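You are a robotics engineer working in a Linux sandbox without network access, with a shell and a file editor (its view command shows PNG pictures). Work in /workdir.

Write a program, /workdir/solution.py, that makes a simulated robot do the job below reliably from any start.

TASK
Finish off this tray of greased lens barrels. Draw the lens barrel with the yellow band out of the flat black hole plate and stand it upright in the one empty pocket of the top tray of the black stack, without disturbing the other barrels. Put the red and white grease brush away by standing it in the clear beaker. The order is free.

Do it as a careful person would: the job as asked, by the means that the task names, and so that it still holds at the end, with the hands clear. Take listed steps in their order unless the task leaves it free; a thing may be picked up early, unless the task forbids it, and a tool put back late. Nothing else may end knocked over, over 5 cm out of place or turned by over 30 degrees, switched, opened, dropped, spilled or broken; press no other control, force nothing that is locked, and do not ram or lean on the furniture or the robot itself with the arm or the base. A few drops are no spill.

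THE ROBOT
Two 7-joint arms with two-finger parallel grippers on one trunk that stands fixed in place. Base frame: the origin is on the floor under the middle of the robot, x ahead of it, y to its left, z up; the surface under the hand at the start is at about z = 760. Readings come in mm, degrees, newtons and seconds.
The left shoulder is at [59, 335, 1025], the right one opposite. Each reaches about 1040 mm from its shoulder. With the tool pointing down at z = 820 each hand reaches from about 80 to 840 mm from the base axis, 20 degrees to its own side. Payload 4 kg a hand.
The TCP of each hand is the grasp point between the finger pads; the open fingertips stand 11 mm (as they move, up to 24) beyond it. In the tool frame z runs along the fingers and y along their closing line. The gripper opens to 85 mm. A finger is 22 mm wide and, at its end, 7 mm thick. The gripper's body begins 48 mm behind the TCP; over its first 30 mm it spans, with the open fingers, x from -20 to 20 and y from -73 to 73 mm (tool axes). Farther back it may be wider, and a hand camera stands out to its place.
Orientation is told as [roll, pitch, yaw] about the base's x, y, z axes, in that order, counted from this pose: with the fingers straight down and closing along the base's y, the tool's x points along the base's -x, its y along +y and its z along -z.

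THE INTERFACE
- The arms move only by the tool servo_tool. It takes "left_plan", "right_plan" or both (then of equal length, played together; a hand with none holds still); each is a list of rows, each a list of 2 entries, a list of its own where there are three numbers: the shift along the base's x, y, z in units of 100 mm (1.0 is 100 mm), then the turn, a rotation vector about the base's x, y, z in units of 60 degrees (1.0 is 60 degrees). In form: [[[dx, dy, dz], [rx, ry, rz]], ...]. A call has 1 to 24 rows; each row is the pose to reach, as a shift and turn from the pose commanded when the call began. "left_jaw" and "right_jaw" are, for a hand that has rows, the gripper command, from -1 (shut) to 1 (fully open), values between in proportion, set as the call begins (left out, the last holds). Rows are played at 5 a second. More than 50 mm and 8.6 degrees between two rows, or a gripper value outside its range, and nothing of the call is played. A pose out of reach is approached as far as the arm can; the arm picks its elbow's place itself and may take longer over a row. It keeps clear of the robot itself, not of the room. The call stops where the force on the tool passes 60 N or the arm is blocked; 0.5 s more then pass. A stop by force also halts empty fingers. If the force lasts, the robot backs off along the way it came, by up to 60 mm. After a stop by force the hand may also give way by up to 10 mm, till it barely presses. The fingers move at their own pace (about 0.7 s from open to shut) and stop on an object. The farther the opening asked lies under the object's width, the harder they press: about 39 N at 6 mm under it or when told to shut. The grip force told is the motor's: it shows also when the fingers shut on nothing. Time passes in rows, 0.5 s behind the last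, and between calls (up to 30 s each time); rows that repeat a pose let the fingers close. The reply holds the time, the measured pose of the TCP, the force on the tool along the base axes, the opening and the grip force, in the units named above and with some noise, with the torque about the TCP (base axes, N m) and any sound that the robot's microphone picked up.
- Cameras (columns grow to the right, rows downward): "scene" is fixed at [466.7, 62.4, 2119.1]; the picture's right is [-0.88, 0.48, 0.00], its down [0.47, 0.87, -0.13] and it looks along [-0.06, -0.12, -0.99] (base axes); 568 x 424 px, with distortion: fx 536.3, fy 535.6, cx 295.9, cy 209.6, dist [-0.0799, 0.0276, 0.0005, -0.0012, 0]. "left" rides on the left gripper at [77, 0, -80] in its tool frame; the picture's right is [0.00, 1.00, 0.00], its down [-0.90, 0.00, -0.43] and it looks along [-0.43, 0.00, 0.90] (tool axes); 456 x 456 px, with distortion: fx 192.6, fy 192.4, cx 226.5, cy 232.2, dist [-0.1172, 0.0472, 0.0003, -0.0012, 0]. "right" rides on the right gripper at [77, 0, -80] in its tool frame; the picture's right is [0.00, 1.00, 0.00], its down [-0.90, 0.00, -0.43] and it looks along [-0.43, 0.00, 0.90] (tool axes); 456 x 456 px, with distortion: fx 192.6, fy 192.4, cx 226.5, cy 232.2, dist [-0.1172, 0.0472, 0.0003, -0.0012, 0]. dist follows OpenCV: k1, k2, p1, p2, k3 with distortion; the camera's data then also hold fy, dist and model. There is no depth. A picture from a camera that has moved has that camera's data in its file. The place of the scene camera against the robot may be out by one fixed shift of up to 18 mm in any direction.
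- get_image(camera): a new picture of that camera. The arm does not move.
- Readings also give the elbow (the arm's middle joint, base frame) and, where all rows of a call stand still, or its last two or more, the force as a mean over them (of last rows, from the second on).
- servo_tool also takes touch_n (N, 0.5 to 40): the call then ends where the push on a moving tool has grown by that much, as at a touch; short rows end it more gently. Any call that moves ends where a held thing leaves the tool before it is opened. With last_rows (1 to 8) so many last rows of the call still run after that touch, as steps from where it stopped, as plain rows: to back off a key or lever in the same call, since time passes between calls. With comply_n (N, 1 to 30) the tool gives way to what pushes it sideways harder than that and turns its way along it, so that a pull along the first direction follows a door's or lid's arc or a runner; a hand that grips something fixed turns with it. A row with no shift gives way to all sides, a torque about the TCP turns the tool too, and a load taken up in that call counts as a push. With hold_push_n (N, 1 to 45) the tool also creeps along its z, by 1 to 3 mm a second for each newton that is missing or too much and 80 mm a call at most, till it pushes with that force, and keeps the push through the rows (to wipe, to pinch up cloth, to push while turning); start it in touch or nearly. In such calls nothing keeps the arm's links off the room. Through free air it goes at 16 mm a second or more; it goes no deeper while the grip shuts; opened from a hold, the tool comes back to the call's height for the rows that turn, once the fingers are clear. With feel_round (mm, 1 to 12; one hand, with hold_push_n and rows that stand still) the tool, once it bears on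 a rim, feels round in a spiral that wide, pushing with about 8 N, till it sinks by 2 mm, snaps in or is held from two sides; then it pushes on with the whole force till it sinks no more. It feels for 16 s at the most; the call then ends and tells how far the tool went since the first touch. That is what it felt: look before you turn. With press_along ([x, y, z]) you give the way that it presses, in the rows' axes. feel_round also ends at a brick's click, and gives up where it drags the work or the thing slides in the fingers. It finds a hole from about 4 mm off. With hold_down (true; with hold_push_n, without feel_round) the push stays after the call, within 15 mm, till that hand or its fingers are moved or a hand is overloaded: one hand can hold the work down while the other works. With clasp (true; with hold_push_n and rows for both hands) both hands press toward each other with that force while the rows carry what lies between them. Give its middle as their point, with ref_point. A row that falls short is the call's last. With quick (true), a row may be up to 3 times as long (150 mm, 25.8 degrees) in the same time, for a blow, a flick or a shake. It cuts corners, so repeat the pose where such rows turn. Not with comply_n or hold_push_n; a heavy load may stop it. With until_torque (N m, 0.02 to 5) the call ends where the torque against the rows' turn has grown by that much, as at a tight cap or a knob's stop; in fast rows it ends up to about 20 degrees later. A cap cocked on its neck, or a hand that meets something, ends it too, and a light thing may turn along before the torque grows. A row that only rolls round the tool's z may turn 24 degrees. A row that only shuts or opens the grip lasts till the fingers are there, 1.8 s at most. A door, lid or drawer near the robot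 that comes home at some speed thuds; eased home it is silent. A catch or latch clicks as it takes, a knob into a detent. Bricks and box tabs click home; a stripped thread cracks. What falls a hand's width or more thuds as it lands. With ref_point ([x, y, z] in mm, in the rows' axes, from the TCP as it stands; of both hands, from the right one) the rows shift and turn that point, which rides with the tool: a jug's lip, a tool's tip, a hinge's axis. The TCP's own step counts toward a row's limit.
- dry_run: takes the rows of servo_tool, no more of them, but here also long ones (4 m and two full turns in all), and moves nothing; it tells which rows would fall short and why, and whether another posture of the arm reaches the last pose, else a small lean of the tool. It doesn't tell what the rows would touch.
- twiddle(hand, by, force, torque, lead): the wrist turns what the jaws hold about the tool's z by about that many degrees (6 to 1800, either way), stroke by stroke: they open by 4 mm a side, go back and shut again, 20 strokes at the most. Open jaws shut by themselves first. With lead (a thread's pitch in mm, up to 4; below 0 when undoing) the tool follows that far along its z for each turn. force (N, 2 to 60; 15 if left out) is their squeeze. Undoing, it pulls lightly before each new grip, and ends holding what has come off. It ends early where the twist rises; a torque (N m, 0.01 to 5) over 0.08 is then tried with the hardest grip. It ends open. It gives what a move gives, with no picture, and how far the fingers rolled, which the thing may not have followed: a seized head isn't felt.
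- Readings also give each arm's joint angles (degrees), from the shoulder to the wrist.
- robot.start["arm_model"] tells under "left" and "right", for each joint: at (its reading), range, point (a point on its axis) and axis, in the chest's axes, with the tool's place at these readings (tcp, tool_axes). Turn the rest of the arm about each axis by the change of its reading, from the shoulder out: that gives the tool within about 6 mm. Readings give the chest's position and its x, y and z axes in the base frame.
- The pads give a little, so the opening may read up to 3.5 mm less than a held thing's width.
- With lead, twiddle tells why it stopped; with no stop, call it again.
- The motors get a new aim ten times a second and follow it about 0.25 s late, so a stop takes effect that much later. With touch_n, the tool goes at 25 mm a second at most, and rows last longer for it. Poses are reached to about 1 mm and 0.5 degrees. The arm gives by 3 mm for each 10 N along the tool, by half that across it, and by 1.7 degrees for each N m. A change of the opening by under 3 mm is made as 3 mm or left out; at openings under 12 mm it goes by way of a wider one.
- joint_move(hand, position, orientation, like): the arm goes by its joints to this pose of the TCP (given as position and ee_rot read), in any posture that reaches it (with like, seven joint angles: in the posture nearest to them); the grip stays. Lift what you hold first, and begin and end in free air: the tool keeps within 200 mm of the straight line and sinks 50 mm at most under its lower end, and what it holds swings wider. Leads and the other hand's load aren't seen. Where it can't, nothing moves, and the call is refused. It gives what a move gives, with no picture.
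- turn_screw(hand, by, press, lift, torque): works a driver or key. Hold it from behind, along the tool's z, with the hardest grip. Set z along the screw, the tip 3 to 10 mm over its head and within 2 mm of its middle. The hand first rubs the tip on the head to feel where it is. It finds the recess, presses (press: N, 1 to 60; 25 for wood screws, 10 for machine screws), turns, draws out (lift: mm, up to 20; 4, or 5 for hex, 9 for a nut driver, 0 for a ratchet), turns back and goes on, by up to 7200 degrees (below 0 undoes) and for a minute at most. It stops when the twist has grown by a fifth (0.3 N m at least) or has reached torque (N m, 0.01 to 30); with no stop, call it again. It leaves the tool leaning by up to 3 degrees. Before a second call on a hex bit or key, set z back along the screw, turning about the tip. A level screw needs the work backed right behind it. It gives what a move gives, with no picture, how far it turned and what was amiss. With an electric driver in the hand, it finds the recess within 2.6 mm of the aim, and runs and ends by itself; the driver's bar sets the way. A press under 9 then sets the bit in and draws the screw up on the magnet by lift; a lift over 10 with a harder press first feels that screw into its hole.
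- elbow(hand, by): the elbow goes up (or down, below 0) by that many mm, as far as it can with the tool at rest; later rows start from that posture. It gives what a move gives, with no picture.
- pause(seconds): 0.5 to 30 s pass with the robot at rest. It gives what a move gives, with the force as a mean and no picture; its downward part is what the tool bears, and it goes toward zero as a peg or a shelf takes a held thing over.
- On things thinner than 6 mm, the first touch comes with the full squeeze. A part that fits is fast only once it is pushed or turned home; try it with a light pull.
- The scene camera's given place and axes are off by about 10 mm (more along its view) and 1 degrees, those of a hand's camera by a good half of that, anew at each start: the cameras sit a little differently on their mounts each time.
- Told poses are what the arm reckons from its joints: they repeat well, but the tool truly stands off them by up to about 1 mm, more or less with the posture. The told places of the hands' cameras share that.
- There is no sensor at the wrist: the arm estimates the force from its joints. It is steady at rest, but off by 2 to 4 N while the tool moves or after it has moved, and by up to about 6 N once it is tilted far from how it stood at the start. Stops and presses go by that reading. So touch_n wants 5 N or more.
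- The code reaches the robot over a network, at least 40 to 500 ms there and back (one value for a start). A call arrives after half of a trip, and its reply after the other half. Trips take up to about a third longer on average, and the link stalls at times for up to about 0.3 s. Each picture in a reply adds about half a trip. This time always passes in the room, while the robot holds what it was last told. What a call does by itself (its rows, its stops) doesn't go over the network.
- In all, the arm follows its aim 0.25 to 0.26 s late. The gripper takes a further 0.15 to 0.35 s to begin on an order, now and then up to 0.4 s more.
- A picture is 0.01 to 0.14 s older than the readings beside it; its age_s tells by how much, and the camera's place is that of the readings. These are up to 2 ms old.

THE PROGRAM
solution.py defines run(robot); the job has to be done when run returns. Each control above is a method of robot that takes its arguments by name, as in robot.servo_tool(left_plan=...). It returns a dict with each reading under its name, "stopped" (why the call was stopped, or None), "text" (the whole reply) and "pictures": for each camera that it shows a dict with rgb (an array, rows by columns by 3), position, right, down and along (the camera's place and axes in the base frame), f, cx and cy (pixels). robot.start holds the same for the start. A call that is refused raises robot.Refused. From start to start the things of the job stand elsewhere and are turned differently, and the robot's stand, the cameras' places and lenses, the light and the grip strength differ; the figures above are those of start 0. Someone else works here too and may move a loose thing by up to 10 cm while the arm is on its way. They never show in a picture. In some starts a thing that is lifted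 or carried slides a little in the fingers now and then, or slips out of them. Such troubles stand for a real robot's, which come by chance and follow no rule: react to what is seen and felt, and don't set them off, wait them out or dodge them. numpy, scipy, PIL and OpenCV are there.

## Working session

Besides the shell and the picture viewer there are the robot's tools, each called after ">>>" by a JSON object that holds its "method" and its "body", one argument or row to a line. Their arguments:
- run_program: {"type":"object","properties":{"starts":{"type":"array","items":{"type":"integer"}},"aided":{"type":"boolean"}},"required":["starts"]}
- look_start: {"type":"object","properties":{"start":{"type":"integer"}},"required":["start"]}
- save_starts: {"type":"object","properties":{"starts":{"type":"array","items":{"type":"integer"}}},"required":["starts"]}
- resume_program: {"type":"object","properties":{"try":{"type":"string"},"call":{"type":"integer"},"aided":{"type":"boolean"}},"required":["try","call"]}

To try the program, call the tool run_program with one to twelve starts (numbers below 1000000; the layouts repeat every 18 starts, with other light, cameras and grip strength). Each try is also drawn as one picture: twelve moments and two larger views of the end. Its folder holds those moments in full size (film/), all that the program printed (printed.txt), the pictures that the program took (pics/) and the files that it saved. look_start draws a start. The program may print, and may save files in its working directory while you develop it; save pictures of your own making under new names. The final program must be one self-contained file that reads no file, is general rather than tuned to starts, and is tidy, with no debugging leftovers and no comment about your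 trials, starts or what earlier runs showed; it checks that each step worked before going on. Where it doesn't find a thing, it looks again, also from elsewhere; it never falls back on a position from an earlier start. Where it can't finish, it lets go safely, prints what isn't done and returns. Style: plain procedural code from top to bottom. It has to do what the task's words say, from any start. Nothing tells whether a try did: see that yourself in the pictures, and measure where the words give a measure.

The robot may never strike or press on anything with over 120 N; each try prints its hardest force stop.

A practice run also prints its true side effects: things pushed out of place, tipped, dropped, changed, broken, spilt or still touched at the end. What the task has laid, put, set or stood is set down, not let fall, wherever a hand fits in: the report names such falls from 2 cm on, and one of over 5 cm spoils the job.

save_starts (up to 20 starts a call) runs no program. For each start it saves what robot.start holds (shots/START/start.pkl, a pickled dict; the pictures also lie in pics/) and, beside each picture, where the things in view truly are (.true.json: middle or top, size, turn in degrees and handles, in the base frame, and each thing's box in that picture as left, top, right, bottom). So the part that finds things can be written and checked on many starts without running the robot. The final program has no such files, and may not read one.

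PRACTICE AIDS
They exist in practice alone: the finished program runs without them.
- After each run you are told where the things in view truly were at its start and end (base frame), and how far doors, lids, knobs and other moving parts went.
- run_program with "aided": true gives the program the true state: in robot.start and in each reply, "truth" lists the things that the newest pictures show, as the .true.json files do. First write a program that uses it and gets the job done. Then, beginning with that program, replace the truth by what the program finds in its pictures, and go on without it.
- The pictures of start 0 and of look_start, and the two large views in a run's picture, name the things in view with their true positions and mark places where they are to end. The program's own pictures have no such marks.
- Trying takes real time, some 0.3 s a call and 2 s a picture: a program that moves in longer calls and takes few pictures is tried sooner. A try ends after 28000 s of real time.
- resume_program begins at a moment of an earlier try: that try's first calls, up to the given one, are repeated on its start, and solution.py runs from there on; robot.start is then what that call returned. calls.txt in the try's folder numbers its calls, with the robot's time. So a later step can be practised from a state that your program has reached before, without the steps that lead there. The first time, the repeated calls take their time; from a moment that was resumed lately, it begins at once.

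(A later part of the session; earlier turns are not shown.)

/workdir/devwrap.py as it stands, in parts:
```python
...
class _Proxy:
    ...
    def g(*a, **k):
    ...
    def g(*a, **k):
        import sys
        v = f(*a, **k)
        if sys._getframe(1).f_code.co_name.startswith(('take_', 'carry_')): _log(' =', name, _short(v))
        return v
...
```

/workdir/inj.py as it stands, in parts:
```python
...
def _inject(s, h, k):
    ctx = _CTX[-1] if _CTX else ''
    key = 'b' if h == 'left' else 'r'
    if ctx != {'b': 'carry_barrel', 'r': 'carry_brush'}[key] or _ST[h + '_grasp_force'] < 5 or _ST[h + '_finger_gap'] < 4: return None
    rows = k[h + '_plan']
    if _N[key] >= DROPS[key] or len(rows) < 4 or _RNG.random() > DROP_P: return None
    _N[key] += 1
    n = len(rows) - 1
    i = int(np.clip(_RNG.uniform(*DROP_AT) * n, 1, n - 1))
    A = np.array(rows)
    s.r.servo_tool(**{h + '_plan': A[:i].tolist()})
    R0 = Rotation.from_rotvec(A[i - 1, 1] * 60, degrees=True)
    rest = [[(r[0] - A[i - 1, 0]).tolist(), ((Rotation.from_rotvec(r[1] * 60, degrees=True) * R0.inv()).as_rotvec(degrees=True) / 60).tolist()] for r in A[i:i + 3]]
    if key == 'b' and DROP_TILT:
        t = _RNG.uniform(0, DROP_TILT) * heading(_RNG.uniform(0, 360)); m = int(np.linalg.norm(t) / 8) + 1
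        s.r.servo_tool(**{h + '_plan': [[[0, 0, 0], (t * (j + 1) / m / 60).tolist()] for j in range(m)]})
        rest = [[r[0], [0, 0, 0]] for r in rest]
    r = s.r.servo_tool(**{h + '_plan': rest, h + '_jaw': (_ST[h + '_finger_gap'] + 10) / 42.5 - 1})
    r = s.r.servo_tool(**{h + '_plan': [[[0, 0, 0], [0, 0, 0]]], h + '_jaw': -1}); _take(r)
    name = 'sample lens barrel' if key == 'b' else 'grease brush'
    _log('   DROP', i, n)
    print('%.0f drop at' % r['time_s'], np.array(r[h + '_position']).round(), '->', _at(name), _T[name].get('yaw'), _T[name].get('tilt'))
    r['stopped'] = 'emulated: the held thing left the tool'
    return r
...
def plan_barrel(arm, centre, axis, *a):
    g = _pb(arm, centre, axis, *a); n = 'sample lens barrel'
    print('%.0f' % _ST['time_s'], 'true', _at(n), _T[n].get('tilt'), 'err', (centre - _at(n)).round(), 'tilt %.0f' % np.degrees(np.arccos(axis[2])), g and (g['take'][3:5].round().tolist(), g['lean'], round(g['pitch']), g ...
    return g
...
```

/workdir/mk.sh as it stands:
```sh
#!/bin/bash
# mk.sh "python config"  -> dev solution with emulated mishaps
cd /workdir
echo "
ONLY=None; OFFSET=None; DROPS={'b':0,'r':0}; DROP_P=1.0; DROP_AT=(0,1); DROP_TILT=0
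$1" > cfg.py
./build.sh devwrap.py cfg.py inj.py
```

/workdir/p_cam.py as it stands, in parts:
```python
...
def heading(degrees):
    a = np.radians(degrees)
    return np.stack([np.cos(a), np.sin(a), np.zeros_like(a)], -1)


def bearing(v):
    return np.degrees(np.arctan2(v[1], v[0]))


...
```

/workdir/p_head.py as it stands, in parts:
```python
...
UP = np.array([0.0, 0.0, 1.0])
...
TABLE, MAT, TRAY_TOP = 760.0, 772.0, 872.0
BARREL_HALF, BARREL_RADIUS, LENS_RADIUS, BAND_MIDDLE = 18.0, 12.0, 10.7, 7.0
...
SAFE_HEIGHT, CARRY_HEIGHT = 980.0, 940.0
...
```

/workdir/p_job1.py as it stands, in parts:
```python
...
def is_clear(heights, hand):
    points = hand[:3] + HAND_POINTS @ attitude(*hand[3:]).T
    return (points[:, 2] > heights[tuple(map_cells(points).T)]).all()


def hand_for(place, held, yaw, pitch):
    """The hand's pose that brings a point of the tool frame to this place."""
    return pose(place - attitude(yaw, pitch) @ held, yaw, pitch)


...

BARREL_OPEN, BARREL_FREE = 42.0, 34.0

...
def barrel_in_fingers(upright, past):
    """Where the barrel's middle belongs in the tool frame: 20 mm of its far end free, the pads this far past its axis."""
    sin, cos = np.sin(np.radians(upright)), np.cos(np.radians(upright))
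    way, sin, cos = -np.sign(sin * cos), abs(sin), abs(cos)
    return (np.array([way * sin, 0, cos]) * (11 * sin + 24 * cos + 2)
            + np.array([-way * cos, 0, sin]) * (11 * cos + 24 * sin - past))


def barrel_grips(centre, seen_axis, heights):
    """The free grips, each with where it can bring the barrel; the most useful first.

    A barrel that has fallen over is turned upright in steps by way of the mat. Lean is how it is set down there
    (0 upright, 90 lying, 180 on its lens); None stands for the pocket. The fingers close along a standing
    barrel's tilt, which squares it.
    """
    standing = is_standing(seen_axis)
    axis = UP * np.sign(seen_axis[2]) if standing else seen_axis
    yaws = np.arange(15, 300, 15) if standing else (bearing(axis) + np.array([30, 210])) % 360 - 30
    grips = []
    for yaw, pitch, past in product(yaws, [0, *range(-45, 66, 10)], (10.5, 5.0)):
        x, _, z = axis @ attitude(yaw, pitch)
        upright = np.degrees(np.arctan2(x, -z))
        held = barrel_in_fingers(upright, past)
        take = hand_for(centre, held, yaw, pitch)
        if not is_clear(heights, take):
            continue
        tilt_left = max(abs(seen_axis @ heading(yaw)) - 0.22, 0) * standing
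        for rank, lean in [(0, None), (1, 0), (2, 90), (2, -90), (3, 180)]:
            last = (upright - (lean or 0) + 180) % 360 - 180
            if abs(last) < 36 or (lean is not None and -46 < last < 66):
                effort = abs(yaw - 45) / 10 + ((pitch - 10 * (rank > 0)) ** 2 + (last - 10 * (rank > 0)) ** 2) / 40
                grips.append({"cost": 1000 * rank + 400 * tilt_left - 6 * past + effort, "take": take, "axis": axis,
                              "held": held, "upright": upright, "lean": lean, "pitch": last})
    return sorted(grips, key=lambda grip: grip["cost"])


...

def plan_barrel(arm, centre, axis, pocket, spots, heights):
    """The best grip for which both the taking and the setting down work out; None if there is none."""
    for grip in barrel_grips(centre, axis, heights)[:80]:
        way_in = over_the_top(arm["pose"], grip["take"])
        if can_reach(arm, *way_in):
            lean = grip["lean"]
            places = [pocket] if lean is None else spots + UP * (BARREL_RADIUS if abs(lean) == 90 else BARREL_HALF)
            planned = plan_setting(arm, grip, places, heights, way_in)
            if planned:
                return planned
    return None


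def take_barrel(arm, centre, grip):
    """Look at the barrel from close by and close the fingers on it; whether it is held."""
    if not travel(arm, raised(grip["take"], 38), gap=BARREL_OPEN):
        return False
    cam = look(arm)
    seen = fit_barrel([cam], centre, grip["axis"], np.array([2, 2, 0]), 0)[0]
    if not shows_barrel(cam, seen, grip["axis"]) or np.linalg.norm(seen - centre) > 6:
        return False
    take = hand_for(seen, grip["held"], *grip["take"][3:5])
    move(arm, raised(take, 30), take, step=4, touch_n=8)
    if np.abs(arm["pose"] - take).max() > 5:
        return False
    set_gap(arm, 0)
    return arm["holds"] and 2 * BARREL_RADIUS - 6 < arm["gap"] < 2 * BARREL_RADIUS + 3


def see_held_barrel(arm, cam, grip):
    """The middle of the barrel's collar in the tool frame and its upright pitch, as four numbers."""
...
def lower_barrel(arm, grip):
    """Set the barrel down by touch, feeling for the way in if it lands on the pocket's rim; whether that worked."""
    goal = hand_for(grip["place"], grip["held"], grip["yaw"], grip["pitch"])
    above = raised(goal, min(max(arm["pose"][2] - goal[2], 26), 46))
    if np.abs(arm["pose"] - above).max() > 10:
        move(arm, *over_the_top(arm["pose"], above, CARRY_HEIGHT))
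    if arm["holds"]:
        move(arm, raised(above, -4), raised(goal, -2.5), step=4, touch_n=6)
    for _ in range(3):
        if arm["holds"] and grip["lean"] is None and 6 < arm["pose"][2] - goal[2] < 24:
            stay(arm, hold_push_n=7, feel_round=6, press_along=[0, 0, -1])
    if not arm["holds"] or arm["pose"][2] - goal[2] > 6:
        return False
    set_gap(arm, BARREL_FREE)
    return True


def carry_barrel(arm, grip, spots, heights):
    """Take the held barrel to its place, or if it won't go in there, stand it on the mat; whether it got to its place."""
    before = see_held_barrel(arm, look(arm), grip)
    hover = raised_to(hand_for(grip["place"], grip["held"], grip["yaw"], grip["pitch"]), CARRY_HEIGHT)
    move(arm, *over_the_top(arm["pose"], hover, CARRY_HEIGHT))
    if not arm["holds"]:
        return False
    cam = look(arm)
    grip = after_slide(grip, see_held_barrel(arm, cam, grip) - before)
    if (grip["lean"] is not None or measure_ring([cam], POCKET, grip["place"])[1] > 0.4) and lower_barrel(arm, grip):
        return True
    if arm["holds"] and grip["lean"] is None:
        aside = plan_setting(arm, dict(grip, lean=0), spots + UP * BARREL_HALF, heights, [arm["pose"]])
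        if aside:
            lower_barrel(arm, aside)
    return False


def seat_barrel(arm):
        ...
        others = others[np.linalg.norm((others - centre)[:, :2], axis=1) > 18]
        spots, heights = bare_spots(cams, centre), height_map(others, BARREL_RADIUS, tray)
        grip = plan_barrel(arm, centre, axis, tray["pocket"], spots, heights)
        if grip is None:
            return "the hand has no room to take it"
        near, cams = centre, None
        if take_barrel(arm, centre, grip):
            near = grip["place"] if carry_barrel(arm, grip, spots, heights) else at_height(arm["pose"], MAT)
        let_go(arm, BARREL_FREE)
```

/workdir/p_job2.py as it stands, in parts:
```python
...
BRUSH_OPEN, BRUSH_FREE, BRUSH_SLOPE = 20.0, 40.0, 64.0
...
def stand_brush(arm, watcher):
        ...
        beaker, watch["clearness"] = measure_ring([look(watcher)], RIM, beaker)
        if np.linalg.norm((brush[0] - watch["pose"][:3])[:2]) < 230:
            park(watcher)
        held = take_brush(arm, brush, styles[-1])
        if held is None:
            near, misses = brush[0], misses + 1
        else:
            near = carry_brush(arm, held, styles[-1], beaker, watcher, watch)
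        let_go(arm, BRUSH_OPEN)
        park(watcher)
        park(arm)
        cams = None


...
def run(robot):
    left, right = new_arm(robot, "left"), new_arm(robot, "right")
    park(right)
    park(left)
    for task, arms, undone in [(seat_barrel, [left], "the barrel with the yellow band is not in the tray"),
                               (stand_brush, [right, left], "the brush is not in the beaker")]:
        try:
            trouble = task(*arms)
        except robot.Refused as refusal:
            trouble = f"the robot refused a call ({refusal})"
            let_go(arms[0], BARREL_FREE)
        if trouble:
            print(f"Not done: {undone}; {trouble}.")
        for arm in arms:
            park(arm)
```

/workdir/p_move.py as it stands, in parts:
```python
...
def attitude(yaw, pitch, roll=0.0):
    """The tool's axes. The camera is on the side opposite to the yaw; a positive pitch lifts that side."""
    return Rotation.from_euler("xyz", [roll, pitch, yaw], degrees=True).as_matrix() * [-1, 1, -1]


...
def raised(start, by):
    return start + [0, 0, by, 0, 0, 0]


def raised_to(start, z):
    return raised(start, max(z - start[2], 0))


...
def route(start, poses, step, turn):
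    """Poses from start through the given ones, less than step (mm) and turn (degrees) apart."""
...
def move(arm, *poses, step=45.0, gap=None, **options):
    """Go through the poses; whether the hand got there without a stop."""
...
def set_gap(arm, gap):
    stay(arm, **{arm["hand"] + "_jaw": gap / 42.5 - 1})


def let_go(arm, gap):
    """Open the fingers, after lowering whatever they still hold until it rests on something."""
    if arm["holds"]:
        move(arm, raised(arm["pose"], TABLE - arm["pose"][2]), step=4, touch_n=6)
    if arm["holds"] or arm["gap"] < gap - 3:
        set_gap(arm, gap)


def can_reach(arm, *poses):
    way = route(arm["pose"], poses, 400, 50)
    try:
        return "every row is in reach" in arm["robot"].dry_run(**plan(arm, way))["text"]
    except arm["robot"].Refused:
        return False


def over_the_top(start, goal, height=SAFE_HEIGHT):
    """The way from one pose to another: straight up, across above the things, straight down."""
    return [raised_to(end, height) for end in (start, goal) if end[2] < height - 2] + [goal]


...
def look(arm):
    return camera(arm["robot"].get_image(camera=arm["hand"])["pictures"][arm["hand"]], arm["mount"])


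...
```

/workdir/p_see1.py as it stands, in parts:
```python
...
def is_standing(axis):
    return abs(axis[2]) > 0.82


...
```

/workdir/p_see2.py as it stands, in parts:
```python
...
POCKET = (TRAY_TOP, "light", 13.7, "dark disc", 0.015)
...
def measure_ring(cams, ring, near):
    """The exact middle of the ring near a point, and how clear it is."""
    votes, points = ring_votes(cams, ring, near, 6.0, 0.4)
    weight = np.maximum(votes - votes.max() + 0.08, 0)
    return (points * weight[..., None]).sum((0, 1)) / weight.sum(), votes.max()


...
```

>>> {"method": "run_program", "body": {
  "starts": [0,3,4,6,7,9],
  "aided": true
}}

```text
start 0: the program ran to its end; ended at 181 s after 101 calls; force stops 0; side effects: sample was dropped, not set down; picture: runs/013_start0/film.png
truly, at the start (base frame, mm): sample lens barrel middle [434.0, 44.0, 790.0], turned -90.0 degrees; front right pocket top [438.0, 167.0, 854.0], turned -77.0 degrees; grease brush middle [384.0, -211.0, 764.0], turned 65.0 degrees; beaker top [700.0, -170.0, 764.0], turned -90.0 degrees; lens barrel middle [428.0, 211.0, 872.0], turned -90.0 degrees; lens barrel middle [483.0, 178.0, 872.0], turned -90.0 degrees; lens barrel middle [473.0, 222.0, 872.0], turned -90.0 degrees; lens barrel middle [418.0, 255.0, 872.0], turned -90.0 degrees; lens barrel middle [463.0, 265.0, 872.0], turned -90.0 degrees; lens barrel middle [528.0, 188.0, 872.0], turned -90.0 degrees; lens barrel middle [518.0, 232.0, 872.0], turned -90.0 degrees; lens barrel middle [408.0, 299.0, 872.0], turned -90.0 degrees; lens barrel middle [508.0, 276.0, 872.0], turned -90.0 degrees; lens barrel middle [453.0, 309.0, 872.0], turned -90.0 degrees; top blister tray middle [512.0, 253.0, 862.0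], turned -77.0 degrees; greased lens barrel middle [572.0, 198.0, 872.0], turned -137.0 degrees
truly, at the end (base frame, mm): sample lens barrel middle [440.0, 167.0, 872.0], turned -82.0 degrees; front right pocket top [439.0, 167.0, 854.0], turned -77.0 degrees; grease brush middle [384.0, -211.0, 764.0], turned 65.0 degrees; beaker top [700.0, -170.0, 764.0], turned -90.0 degrees; lens barrel middle [453.0, 309.0, 872.0], turned -90.0 degrees; lens barrel middle [498.0, 320.0, 872.0], turned -90.0 degrees; lens barrel middle [408.0, 298.0, 872.0], turned -90.0 degrees; greased lens barrel middle [543.0, 330.0, 872.0], turned -136.0 degrees; lens barrel middle [464.0, 265.0, 872.0], turned -90.0 degrees; lens barrel middle [509.0, 276.0, 872.0], turned -90.0 degrees; lens barrel middle [419.0, 255.0, 872.0], turned -90.0 degrees; greased lens barrel middle [587.0, 340.0, 872.0], turned 155.0 degrees; greased lens barrel middle [553.0, 286.0, 872.0], turned -127.0 degrees; top blister tray middle [513.0, 253.0, 862.0], turned -77.0 degrees; lens barrel middle [474.0, 221.0, 872.0], turned -90.0 degrees; greased lens barrel middle [598.0, 296.0, 872.0], turned -67.0 degrees
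47 true [434.  44. 790.] 0 err [ 0. -0. -2.] tilt 12 ([45.0, 0.0], None, 0, [440.0, 166.0, 872.0], 45)
65 drop at [439. 166. 940.] -> [441. 114. 790.] -78.0 0
65 ['carry_barrel'] emulated: the held thing left the tool
92 true [441. 114. 790.] 0 err [ 1. -0. -2.] tilt 3 ([105.0, -15.0], None, -15, [439.0, 166.0, 872.0], 105)
110 drop at [441. 134. 939.] -> [438. 114. 790.] -82.0 0
110 ['carry_barrel'] emulated: the held thing left the tool
138 true [438. 114. 790.] 0 err [ 0.  0. -2.] tilt 7 ([105.0, -15.0], None, -15, [439.0, 166.0, 872.0], 105)
162 ['lower_barrel'] stopped in row 1 (left hand): it sank and bears again, or is held from two sides
162 feel [441.2, 162.0, 898.5]
t 181 pics 39 takes 3/0

start 3: the program ran to its end; ended at 142 s after 100 calls; force stops 0; side effects: lens tipped; lens was pushed out of place; sample was dropped, not set down; picture: runs/013_start3/film.png
truly, at the start (base frame, mm): sample lens barrel middle [484.0, 44.0, 790.0], turned -90.0 degrees; front right pocket top [488.0, 167.0, 854.0], turned -77.0 degrees; grease brush middle [434.0, -211.0, 764.0], turned 65.0 degrees; beaker top [803.0, -165.0, 764.0], turned 170.0 degrees; lens barrel middle [478.0, 211.0, 872.0], turned -90.0 degrees; lens barrel middle [533.0, 178.0, 872.0], turned -90.0 degrees; lens barrel middle [523.0, 222.0, 872.0], turned -90.0 degrees; lens barrel middle [468.0, 255.0, 872.0], turned -90.0 degrees; lens barrel middle [578.0, 188.0, 872.0], turned -90.0 degrees; lens barrel middle [513.0, 265.0, 872.0], turned -90.0 degrees; lens barrel middle [568.0, 232.0, 872.0], turned -90.0 degrees; lens barrel middle [458.0, 299.0, 872.0], turned -90.0 degrees; top blister tray middle [562.0, 253.0, 862.0], turned -77.0 degrees; greased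 lens barrel middle [622.0, 198.0, 872.0], turned -137.0 degrees; lens barrel middle [558.0, 276.0, 872.0], turned -90.0 degrees; lens barrel middle [503.0, 309.0, 872.0], turned -90.0 degrees
truly, at the end (base frame, mm): sample lens barrel middle [487.0, 165.0, 872.0], turned -134.0 degrees; front right pocket top [488.0, 167.0, 854.0], turned -77.0 degrees; grease brush middle [434.0, -211.0, 764.0], turned 65.0 degrees; beaker top [803.0, -165.0, 764.0], turned 170.0 degrees; lens barrel middle [458.0, 299.0, 872.0], turned -90.0 degrees; lens barrel middle [503.0, 309.0, 872.0], turned -90.0 degrees; lens barrel middle [548.0, 320.0, 872.0], turned -90.0 degrees; lens barrel middle [468.0, 255.0, 872.0], turned -90.0 degrees; lens barrel middle [513.0, 265.0, 872.0], turned -90.0 degrees; greased lens barrel middle [592.0, 330.0, 872.0], turned -136.0 degrees; lens barrel middle [558.0, 276.0, 872.0], turned -90.0 degrees; lens barrel middle [478.0, 211.0, 872.0], turned -90.0 degrees; greased lens barrel middle [602.0, 286.0, 872.0], turned -128.0 degrees; lens barrel middle [523.0, 222.0, 872.0], turned -90.0 degrees; greased lens barrel middle [637.0, 340.0, 872.0], turned 154.0 degrees; top blister tray middle [562.0, 253.0, 862.0], turned -77.0 degrees
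39 true [484.  44. 790.] 0 err [ 0.  1. -1.] tilt 10 ([45.0, 0.0], None, 0, [489.0, 168.0, 872.0], 45)
52 drop at [487. 127. 940.] -> [400.  65. 784.] -73.0 90
52 ['carry_barrel'] emulated: the held thing left the tool
73 true [400.  65. 784.] 90 err [1. 1. 0.] tilt 90 ([17.0, -5.0], -90, -5, [401.0, 2.0, 784.0], 90)
87 drop at [390.  53. 940.] -> [364.  52. 790.] -134.0 0
87 ['carry_barrel'] emulated: the held thing left the tool
108 true [364.  52. 790.] 0 err [ 1.  1. -2.] tilt 6 ([45.0, 0.0], None, 0, [489.0, 168.0, 872.0], 45)
t 142 pics 39 takes 3/0

start 4: the program ran to its end; ended at 99 s after 65 calls; force stops 0; side effects: none; picture: runs/013_start4/film.png
truly, at the start (base frame, mm): sample lens barrel middle [534.0, 44.0, 790.0], turned -90.0 degrees; front right pocket top [538.0, 167.0, 854.0], turned -77.0 degrees; grease brush middle [484.0, -211.0, 764.0], turned 65.0 degrees; beaker top [801.0, -131.0, 764.0], turned 103.0 degrees; lens barrel middle [528.0, 211.0, 872.0], turned -90.0 degrees; lens barrel middle [518.0, 255.0, 872.0], turned -90.0 degrees; lens barrel middle [583.0, 178.0, 872.0], turned -90.0 degrees; lens barrel middle [573.0, 222.0, 872.0], turned -90.0 degrees; lens barrel middle [508.0, 299.0, 872.0], turned -90.0 degrees; lens barrel middle [563.0, 265.0, 872.0], turned -90.0 degrees; lens barrel middle [628.0, 188.0, 872.0], turned -90.0 degrees; lens barrel middle [553.0, 309.0, 872.0], turned -90.0 degrees; lens barrel middle [618.0, 232.0, 872.0], turned -90.0 degrees; lens barrel middle [484.0, 78.0, 790.0], turned -150.0 degrees; lens barrel middle [608.0, 276.0, 872.0], turned -90.0 degrees; top blister tray middle [612.0, 253.0, 862.0], turned -77.0 degrees
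truly, at the end (base frame, mm): sample lens barrel middle [539.0, 165.0, 872.0], turned -91.0 degrees; front right pocket top [538.0, 167.0, 854.0], turned -77.0 degrees; grease brush middle [484.0, -211.0, 764.0], turned 65.0 degrees; beaker top [801.0, -131.0, 764.0], turned 103.0 degrees; lens barrel middle [508.0, 299.0, 872.0], turned -90.0 degrees; lens barrel middle [553.0, 309.0, 872.0], turned -90.0 degrees; lens barrel middle [518.0, 255.0, 872.0], turned -90.0 degrees; lens barrel middle [598.0, 320.0, 872.0], turned -90.0 degrees; lens barrel middle [563.0, 265.0, 872.0], turned -90.0 degrees; lens barrel middle [608.0, 276.0, 872.0], turned -90.0 degrees; lens barrel middle [528.0, 211.0, 872.0], turned -90.0 degrees; greased lens barrel middle [642.0, 330.0, 872.0], turned -136.0 degrees; lens barrel middle [573.0, 222.0, 872.0], turned -90.0 degrees; black mesh dust cover middle [512.0, -371.0, 794.0], its own corners [[447.0, -328.0, 762.0], [408.0, -426.0, 763.0], [606.0, -470.0, 765.0], [604.0, -278.0, 762.0]], 65% lying open; clear tray cover middle [519.0, -609.0, 858.0], turned -100.0 degrees; top blister tray middle [612.0, 253.0, 862.0], turned -77.0 degrees
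32 ['seat_barrel'] left short
40 true [534.  44. 790.] 0 err [-0.  1. -0.] tilt 7 ([45.0, 0.0], None, 0, [539.0, 167.0, 872.0], 45)
54 drop at [538. 167. 940.] -> [541. 141. 890.] -91.0 0
54 ['carry_barrel'] emulated: the held thing left the tool
65 true [541. 141. 890.] 0 err [-0.  1.  0.] tilt 2 ([45.0, 0.0], None, 0, [539.0, 167.0, 872.0], 45)
t 99 pics 25 takes 2/0

start 6: the program ran to its end; ended at 119 s after 92 calls; force stops 0; side effects: none; picture: runs/013_start6/film.png
truly, at the start (base frame, mm): sample lens barrel middle [484.0, 44.0, 790.0], turned -90.0 degrees; front right pocket top [488.0, 167.0, 854.0], turned -77.0 degrees; grease brush middle [434.0, -211.0, 764.0], turned 65.0 degrees; beaker top [795.0, -164.0, 764.0], turned 173.0 degrees; lens barrel middle [478.0, 211.0, 872.0], turned -90.0 degrees; lens barrel middle [533.0, 178.0, 872.0], turned -90.0 degrees; lens barrel middle [523.0, 222.0, 872.0], turned -90.0 degrees; lens barrel middle [468.0, 255.0, 872.0], turned -90.0 degrees; lens barrel middle [578.0, 188.0, 872.0], turned -90.0 degrees; lens barrel middle [513.0, 265.0, 872.0], turned -90.0 degrees; lens barrel middle [568.0, 232.0, 872.0], turned -90.0 degrees; lens barrel middle [458.0, 299.0, 872.0], turned -90.0 degrees; top blister tray middle [562.0, 253.0, 862.0], turned -77.0 degrees; lens barrel middle [558.0, 276.0, 872.0], turned -90.0 degrees; lens barrel middle [503.0, 309.0, 872.0], turned -90.0 degrees; greased lens barrel middle [622.0, 198.0, 872.0], turned -137.0 degrees
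truly, at the end (base frame, mm): sample lens barrel middle [488.0, 167.0, 872.0], turned -91.0 degrees; front right pocket top [488.0, 167.0, 854.0], turned -77.0 degrees; grease brush middle [434.0, -211.0, 764.0], turned 65.0 degrees; beaker top [795.0, -164.0, 764.0], turned 173.0 degrees; lens barrel middle [458.0, 299.0, 872.0], turned -90.0 degrees; lens barrel middle [503.0, 309.0, 872.0], turned -90.0 degrees; lens barrel middle [548.0, 320.0, 872.0], turned -90.0 degrees; lens barrel middle [468.0, 255.0, 872.0], turned -90.0 degrees; lens barrel middle [513.0, 265.0, 872.0], turned -90.0 degrees; greased lens barrel middle [592.0, 330.0, 872.0], turned -136.0 degrees; lens barrel middle [558.0, 276.0, 872.0], turned -90.0 degrees; greased lens barrel middle [602.0, 286.0, 872.0], turned -128.0 degrees; lens barrel middle [478.0, 211.0, 872.0], turned -90.0 degrees; lens barrel middle [523.0, 222.0, 872.0], turned -90.0 degrees; greased lens barrel middle [637.0, 340.0, 872.0], turned 154.0 degrees; top blister tray middle [562.0, 253.0, 862.0], turned -77.0 degrees
35 true [484.  44. 790.] 0 err [-0.  0. -1.] tilt 16 ([45.0, 0.0], None, 0, [489.0, 166.0, 872.0], 45)
46 drop at [487. 125. 940.] -> [483.  45. 790.] -91.0 0
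46 ['carry_barrel'] emulated: the held thing left the tool
66 true [483.  45. 790.] 0 err [-1.  0. -1.] tilt 8 ([45.0, 0.0], None, 0, [489.0, 167.0, 872.0], 45)
78 drop at [488. 166. 940.] -> [487. 144. 890.] -92.0 0
78 ['carry_barrel'] emulated: the held thing left the tool
88 true [487. 144. 890.] 0 err [ 1.  1. -1.] tilt 7 ([45.0, 0.0], None, 0, [489.0, 167.0, 872.0], 45)
t 119 pics 35 takes 3/0

start 7: the program ran to its end; ended at 70 s after 54 calls; force stops 0; side effects: sample was dropped, not set down; picture: runs/013_start7/film.png
truly, at the start (base frame, mm): sample lens barrel middle [534.0, 94.0, 790.0], turned -90.0 degrees; front right pocket top [538.0, 217.0, 854.0], turned -77.0 degrees; grease brush middle [484.0, -161.0, 764.0], turned 65.0 degrees; beaker top [873.0, -122.0, 764.0], turned -147.0 degrees; lens barrel middle [528.0, 261.0, 872.0], turned -90.0 degrees; lens barrel middle [518.0, 305.0, 872.0], turned -90.0 degrees; lens barrel middle [583.0, 228.0, 872.0], turned -90.0 degrees; lens barrel middle [573.0, 272.0, 872.0], turned -90.0 degrees; lens barrel middle [508.0, 349.0, 872.0], turned -90.0 degrees; lens barrel middle [563.0, 315.0, 872.0], turned -90.0 degrees; lens barrel middle [484.0, 128.0, 790.0], turned -150.0 degrees; lens barrel middle [628.0, 238.0, 872.0], turned -90.0 degrees; lens barrel middle [618.0, 282.0, 872.0], turned -90.0 degrees; lens barrel middle [553.0, 359.0, 872.0], turned -90.0 degrees; top blister tray middle [612.0, 303.0, 862.0], turned -77.0 degrees; lens barrel middle [608.0, 326.0, 872.0], turned -90.0 degrees
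truly, at the end (base frame, mm): sample lens barrel middle [529.0, 168.0, 784.0], turned -80.0 degrees; front right pocket top [538.0, 217.0, 854.0], turned -77.0 degrees; grease brush middle [484.0, -161.0, 764.0], turned 65.0 degrees; beaker top [873.0, -122.0, 764.0], turned -147.0 degrees; lens barrel middle [508.0, 349.0, 872.0], turned -90.0 degrees; lens barrel middle [553.0, 359.0, 872.0], turned -90.0 degrees; lens barrel middle [518.0, 305.0, 872.0], turned -90.0 degrees; lens barrel middle [563.0, 315.0, 872.0], turned -90.0 degrees; lens barrel middle [598.0, 370.0, 872.0], turned -90.0 degrees; lens barrel middle [528.0, 261.0, 872.0], turned -90.0 degrees; lens barrel middle [608.0, 326.0, 872.0], turned -90.0 degrees; lens barrel middle [573.0, 272.0, 872.0], turned -90.0 degrees; clear tray cover middle [519.0, -559.0, 858.0], turned -100.0 degrees; greased lens barrel middle [642.0, 380.0, 872.0], turned -136.0 degrees; clear tray cover middle [519.0, -559.0, 850.0], turned -100.0 degrees; top blister tray middle [612.0, 303.0, 862.0], turned -77.0 degrees
27 ['seat_barrel'] left short
35 true [534.  94. 790.] 0 err [-0.  2. -1.] tilt 7 ([45.0, 0.0], None, 0, [538.0, 217.0, 872.0], 45)
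47 drop at [538. 217. 940.] -> [529. 168. 784.] -80.0 90
47 ['carry_barrel'] emulated: the held thing left the tool
60 ['seat_barrel'] left short
67 true [529. 168. 784.] 90 err [-1.  2.  0.] tilt 90 None
Not done: the barrel with the yellow band is not in the tray; the hand has no room to take it.
t 70 pics 22 takes 1/0

start 9: the program ran to its end; ended at 172 s after 120 calls; force stops 0; side effects: sample on the floor; sample was dropped, not set down; picture: runs/013_start9/film.png
truly, at the start (base frame, mm): sample lens barrel middle [484.0, -6.0, 790.0], turned -90.0 degrees; front right pocket top [488.0, 117.0, 854.0], turned -77.0 degrees; grease brush middle [434.0, -261.0, 764.0], turned 65.0 degrees; beaker top [750.0, -220.0, 764.0], turned -90.0 degrees; lens barrel middle [533.0, 128.0, 872.0], turned -90.0 degrees; lens barrel middle [478.0, 161.0, 872.0], turned -90.0 degrees; lens barrel middle [523.0, 172.0, 872.0], turned -90.0 degrees; lens barrel middle [468.0, 205.0, 872.0], turned -90.0 degrees; lens barrel middle [578.0, 138.0, 872.0], turned -90.0 degrees; lens barrel middle [513.0, 215.0, 872.0], turned -90.0 degrees; lens barrel middle [568.0, 182.0, 872.0], turned -90.0 degrees; lens barrel middle [458.0, 249.0, 872.0], turned -90.0 degrees; greased lens barrel middle [622.0, 148.0, 872.0], turned -137.0 degrees; top blister tray middle [562.0, 203.0, 862.0], turned -77.0 degrees; lens barrel middle [558.0, 226.0, 872.0], turned -90.0 degrees; black mesh dust cover middle [462.0, -421.0, 794.0], its own corners [[397.0, -378.0, 762.0], [358.0, -476.0, 763.0], [556.0, -520.0, 765.0], [554.0, -328.0, 762.0]], 65% lying open
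truly, at the end (base frame, mm): front right pocket top [488.0, 117.0, 854.0], turned -77.0 degrees; grease brush middle [434.0, -261.0, 764.0], turned 65.0 degrees; beaker top [750.0, -220.0, 764.0], turned -90.0 degrees; lens barrel middle [503.0, 259.0, 872.0], turned -90.0 degrees; lens barrel middle [458.0, 249.0, 872.0], turned -90.0 degrees; lens barrel middle [548.0, 270.0, 872.0], turned -90.0 degrees; greased lens barrel middle [592.0, 280.0, 872.0], turned -136.0 degrees; lens barrel middle [513.0, 215.0, 872.0], turned -90.0 degrees; lens barrel middle [468.0, 205.0, 872.0], turned -90.0 degrees; lens barrel middle [558.0, 226.0, 872.0], turned -90.0 degrees; black mesh dust cover middle [462.0, -421.0, 794.0], its own corners [[397.0, -378.0, 762.0], [358.0, -476.0, 763.0], [556.0, -520.0, 765.0], [554.0, -328.0, 762.0]], 65% lying open; greased lens barrel middle [637.0, 290.0, 872.0], turned 154.0 degrees; greased lens barrel middle [602.0, 236.0, 872.0], turned -128.0 degrees; top blister tray middle [562.0, 203.0, 862.0], turned -77.0 degrees; lens barrel middle [523.0, 172.0, 872.0], turned -90.0 degrees; lens barrel middle [478.0, 161.0, 872.0], turned -90.0 degrees
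truly, parts that move: grease pump slides from 0 (shut) to 13 (open) mm: -0 at the start, -0 to -0 on the way, -0 at the end
40 true [484.  -6. 790.] 0 err [-0. -0. -0.] tilt 7 ([45.0, 0.0], None, 0, [488.0, 116.0, 872.0], 45)
53 drop at [487.  76. 940.] -> [480. -20. 788.] -5.0 90
53 ['carry_barrel'] emulated: the held thing left the tool
75 true [480. -20. 788.] 90 err [ 1. -1.  1.] tilt 90 ([86.0, -35.0], 0, 55, [401.0, -37.0, 790.0], 90)
90 drop at [446. -35. 940.] -> [287. -49.  12.] 81.0 90
90 ['carry_barrel'] emulated: the held thing left the tool
114 ['seat_barrel'] left short
Not done: the barrel with the yellow band is not in the tray; it was not found.
t 172 pics 49 takes 2/0
```

```bash
cd /workdir && python3 - <<'E'
s=open('p_job1.py').read()
a=s.index('def barrel_grips'); b=s.index('def plan_barrel')
s=s[:a]+'''def side_grips(centre, seen_axis):
    """Grips across the barrel, each with where it can bring it and a cost that is low for the most useful.

    A barrel that has fallen over is turned upright in steps by way of the mat. Lean is how it is set down there
    (0 upright, 90 lying, 180 on its lens); None stands for the pocket. The fingers close along a standing
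    barrel's tilt, which squares it.
    """
    standing = is_standing(seen_axis)
    axis = UP * np.sign(seen_axis[2]) if standing else seen_axis
    yaws = np.arange(15, 300, 15) if standing else (bearing(axis) + np.array([30, 210])) % 360 - 30
    for yaw, pitch, past in product(yaws, [0, *range(-45, 66, 10)], (10.5, 5.0)):
        x, _, z = axis @ attitude(yaw, pitch)
        upright = np.degrees(np.arctan2(x, -z))
        held = barrel_in_fingers(upright, past)
        tilt_left = max(abs(seen_axis @ heading(yaw)) - 0.25, 0) * standing
        for rank, lean in [(0, None), (1, 0), (2, 90), (2, -90), (3, 180)]:
            last = (upright - (lean or 0) + 180) % 360 - 180
            if abs(last) < 36 or (lean is not None and -46 < last < 66):
                effort = abs(yaw - 45) / 10 + ((pitch - 10 * (rank > 0)) ** 2 + (last - 10 * (rank > 0)) ** 2) / 40
                yield {"cost": 1000 * rank + 400 * tilt_left - 6 * past + effort, "take": hand_for(centre, held, yaw, pitch),
                       "axis": axis, "held": held, "width": 2 * BARREL_RADIUS, "upright": upright, "lean": lean, "pitch": last}


def end_grips(centre, axis):
    """Grips by its ends for a barrel that lies along a wall, good only for laying it down in the open."""
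    held = np.array([-6.5, 0, 19])
    for yaw, pitch in product((bearing(axis) + np.array([120, 300])) % 360 - 30, (-15, -25)):
        yield {"cost": 4000 - pitch, "take": hand_for(centre, held, yaw, pitch), "axis": axis,
               "held": held, "width": 2 * BARREL_HALF, "upright": None, "lean": 90, "pitch": pitch}


def plan_setting(arm, grip, places, heights, way_in):
    """The grip with the first place and yaw that give room and reach, and a height to carry at; None if there is none."""
    yaws = sorted(range(30, 151, 15), key=lambda yaw: abs(yaw - (grip["take"][3] if grip["lean"] is None else 90)))
    pitches = [grip["pitch"]] + {None: [], 0: [0]}.get(grip["lean"], [-35, 55])
    free = ((place, yaw) for place, yaw in product(places, yaws)
            if all(is_clear(heights, hand_for(place, grip["held"], yaw, pitch)) for pitch in pitches))
    for place, yaw in islice(free, 8):
        start, goal = way_in[-1], hand_for(place, grip["held"], yaw, grip["pitch"])
        height = min(max(start[2], goal[2]) + BARREL_LIFT, CARRY_HEIGHT)
        if not all(is_clear(heights, hand) for hand in route(start, over_the_top(start, goal, height), 15, 8)):
            height = CARRY_HEIGHT
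        if can_reach(arm, *way_in, *over_the_top(start, goal, height)):
            return dict(grip, place=place, yaw=yaw, height=height)
    return None


'''+s[b:]
def sub(a,b):
    global s
    assert a in s,a; s=s.replace(a,b)
sub('''    for grip in barrel_grips(centre, axis, heights)[:80]:
''','''    grips = [*side_grips(centre, axis), *([] if is_standing(axis) else end_grips(centre, axis))]
    free = (grip for grip in sorted(grips, key=lambda grip: grip["cost"]) if is_clear(heights, grip["take"]))
    for grip in islice(free, 80):
''')
sub('BARREL_OPEN, BARREL_FREE = 42.0, 34.0','BARREL_LIFT = 42.0')
sub('gap=BARREL_OPEN)','gap=grip["width"] + 18)')
sub('''2 * BARREL_RADIUS - 6 < arm["gap"] < 2 * BARREL_RADIUS + 3''','''-6 < arm["gap"] - grip["width"] < 3''')
sub('''    above = raised(goal, min(max(arm["pose"][2] - goal[2], 26), 46))
    if np.abs(arm["pose"] - above).max() > 10:
        move(arm, *over_the_top(arm["pose"], above, CARRY_HEIGHT))
''','''    above = raised(goal, BARREL_LIFT)
    if np.abs(arm["pose"] - above).max() > 10:
        move(arm, *over_the_top(arm["pose"], above, grip["height"]))
''')
sub('set_gap(arm, BARREL_FREE)','set_gap(arm, grip["width"] + 10)')
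sub('''    before = see_held_barrel(arm, look(arm), grip)
    hover = raised_to(hand_for(grip["place"], grip["held"], grip["yaw"], grip["pitch"]), CARRY_HEIGHT)
    move(arm, *over_the_top(arm["pose"], hover, CARRY_HEIGHT))
''','''    if grip["lean"] is not None:
        return lower_barrel(arm, grip)
    before = see_held_barrel(arm, look(arm), grip)
    hover = raised_to(hand_for(grip["place"], grip["held"], grip["yaw"], grip["pitch"]), grip["height"])
    move(arm, *over_the_top(arm["pose"], hover, grip["height"]))
''')
sub('''    if (grip["lean"] is not None or measure_ring([cam], POCKET, grip["place"])[1] > 0.4) and lower_barrel(arm, grip):
        return True
    if arm["holds"] and grip["lean"] is None:''','''    if measure_ring([cam], POCKET, grip["place"])[1] > 0.4 and lower_barrel(arm, grip):
        return True
    if arm["holds"]:''')
sub('let_go(arm, BARREL_FREE)','let_go(arm)')
open('p_job1.py','w').write(s)
s=open('p_move.py').read()
sub('''def let_go(arm, gap):
    """Open the fingers, after lowering whatever they still hold until it rests on something."""
    if arm["holds"]:
        move(arm, raised(arm["pose"], TABLE - arm["pose"][2]), step=4, touch_n=6)
    if arm["holds"] or arm["gap"] < gap - 3:
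        set_gap(arm, gap)
''','''def let_go(arm):
    """If the fingers still hold something, lower it until it rests and open them."""
    if arm["holds"]:
        move(arm, raised(arm["pose"], TABLE - arm["pose"][2]), step=4, touch_n=6)
        set_gap(arm, min(arm["gap"] + 12, 85))
''')
open('p_move.py','w').write(s)
s=open('p_job2.py').read()
sub('let_go(arm, BRUSH_OPEN)','let_go(arm)'); sub('let_go(arms[0], BARREL_FREE)','let_go(arms[0])')
open('p_job2.py','w').write(s)
s=open('inj.py').read()
sub("g['place'].round().tolist(), g['yaw'])","g['place'].round().tolist(), g['yaw'], g['width'], round(g['height']))")
sub("ctx != {'b': 'carry_barrel', 'r': 'carry_brush'}[key]","ctx not in {'b': ['carry_barrel'] + ['lower_barrel'] * AGAIN, 'r': ['carry_brush'] + ['lower_brush'] * AGAIN}[key]")
open('inj.py','w').write(s)
E
sed -i 's/DROP_TILT=0/DROP_TILT=0; AGAIN=0/' mk.sh
./mk.sh "ONLY='barrel'; DROPS={'b':1,'r':0}; DROP_AT=(0.4,1.0); DROP_TILT=50"
```

```text
(no output)
```

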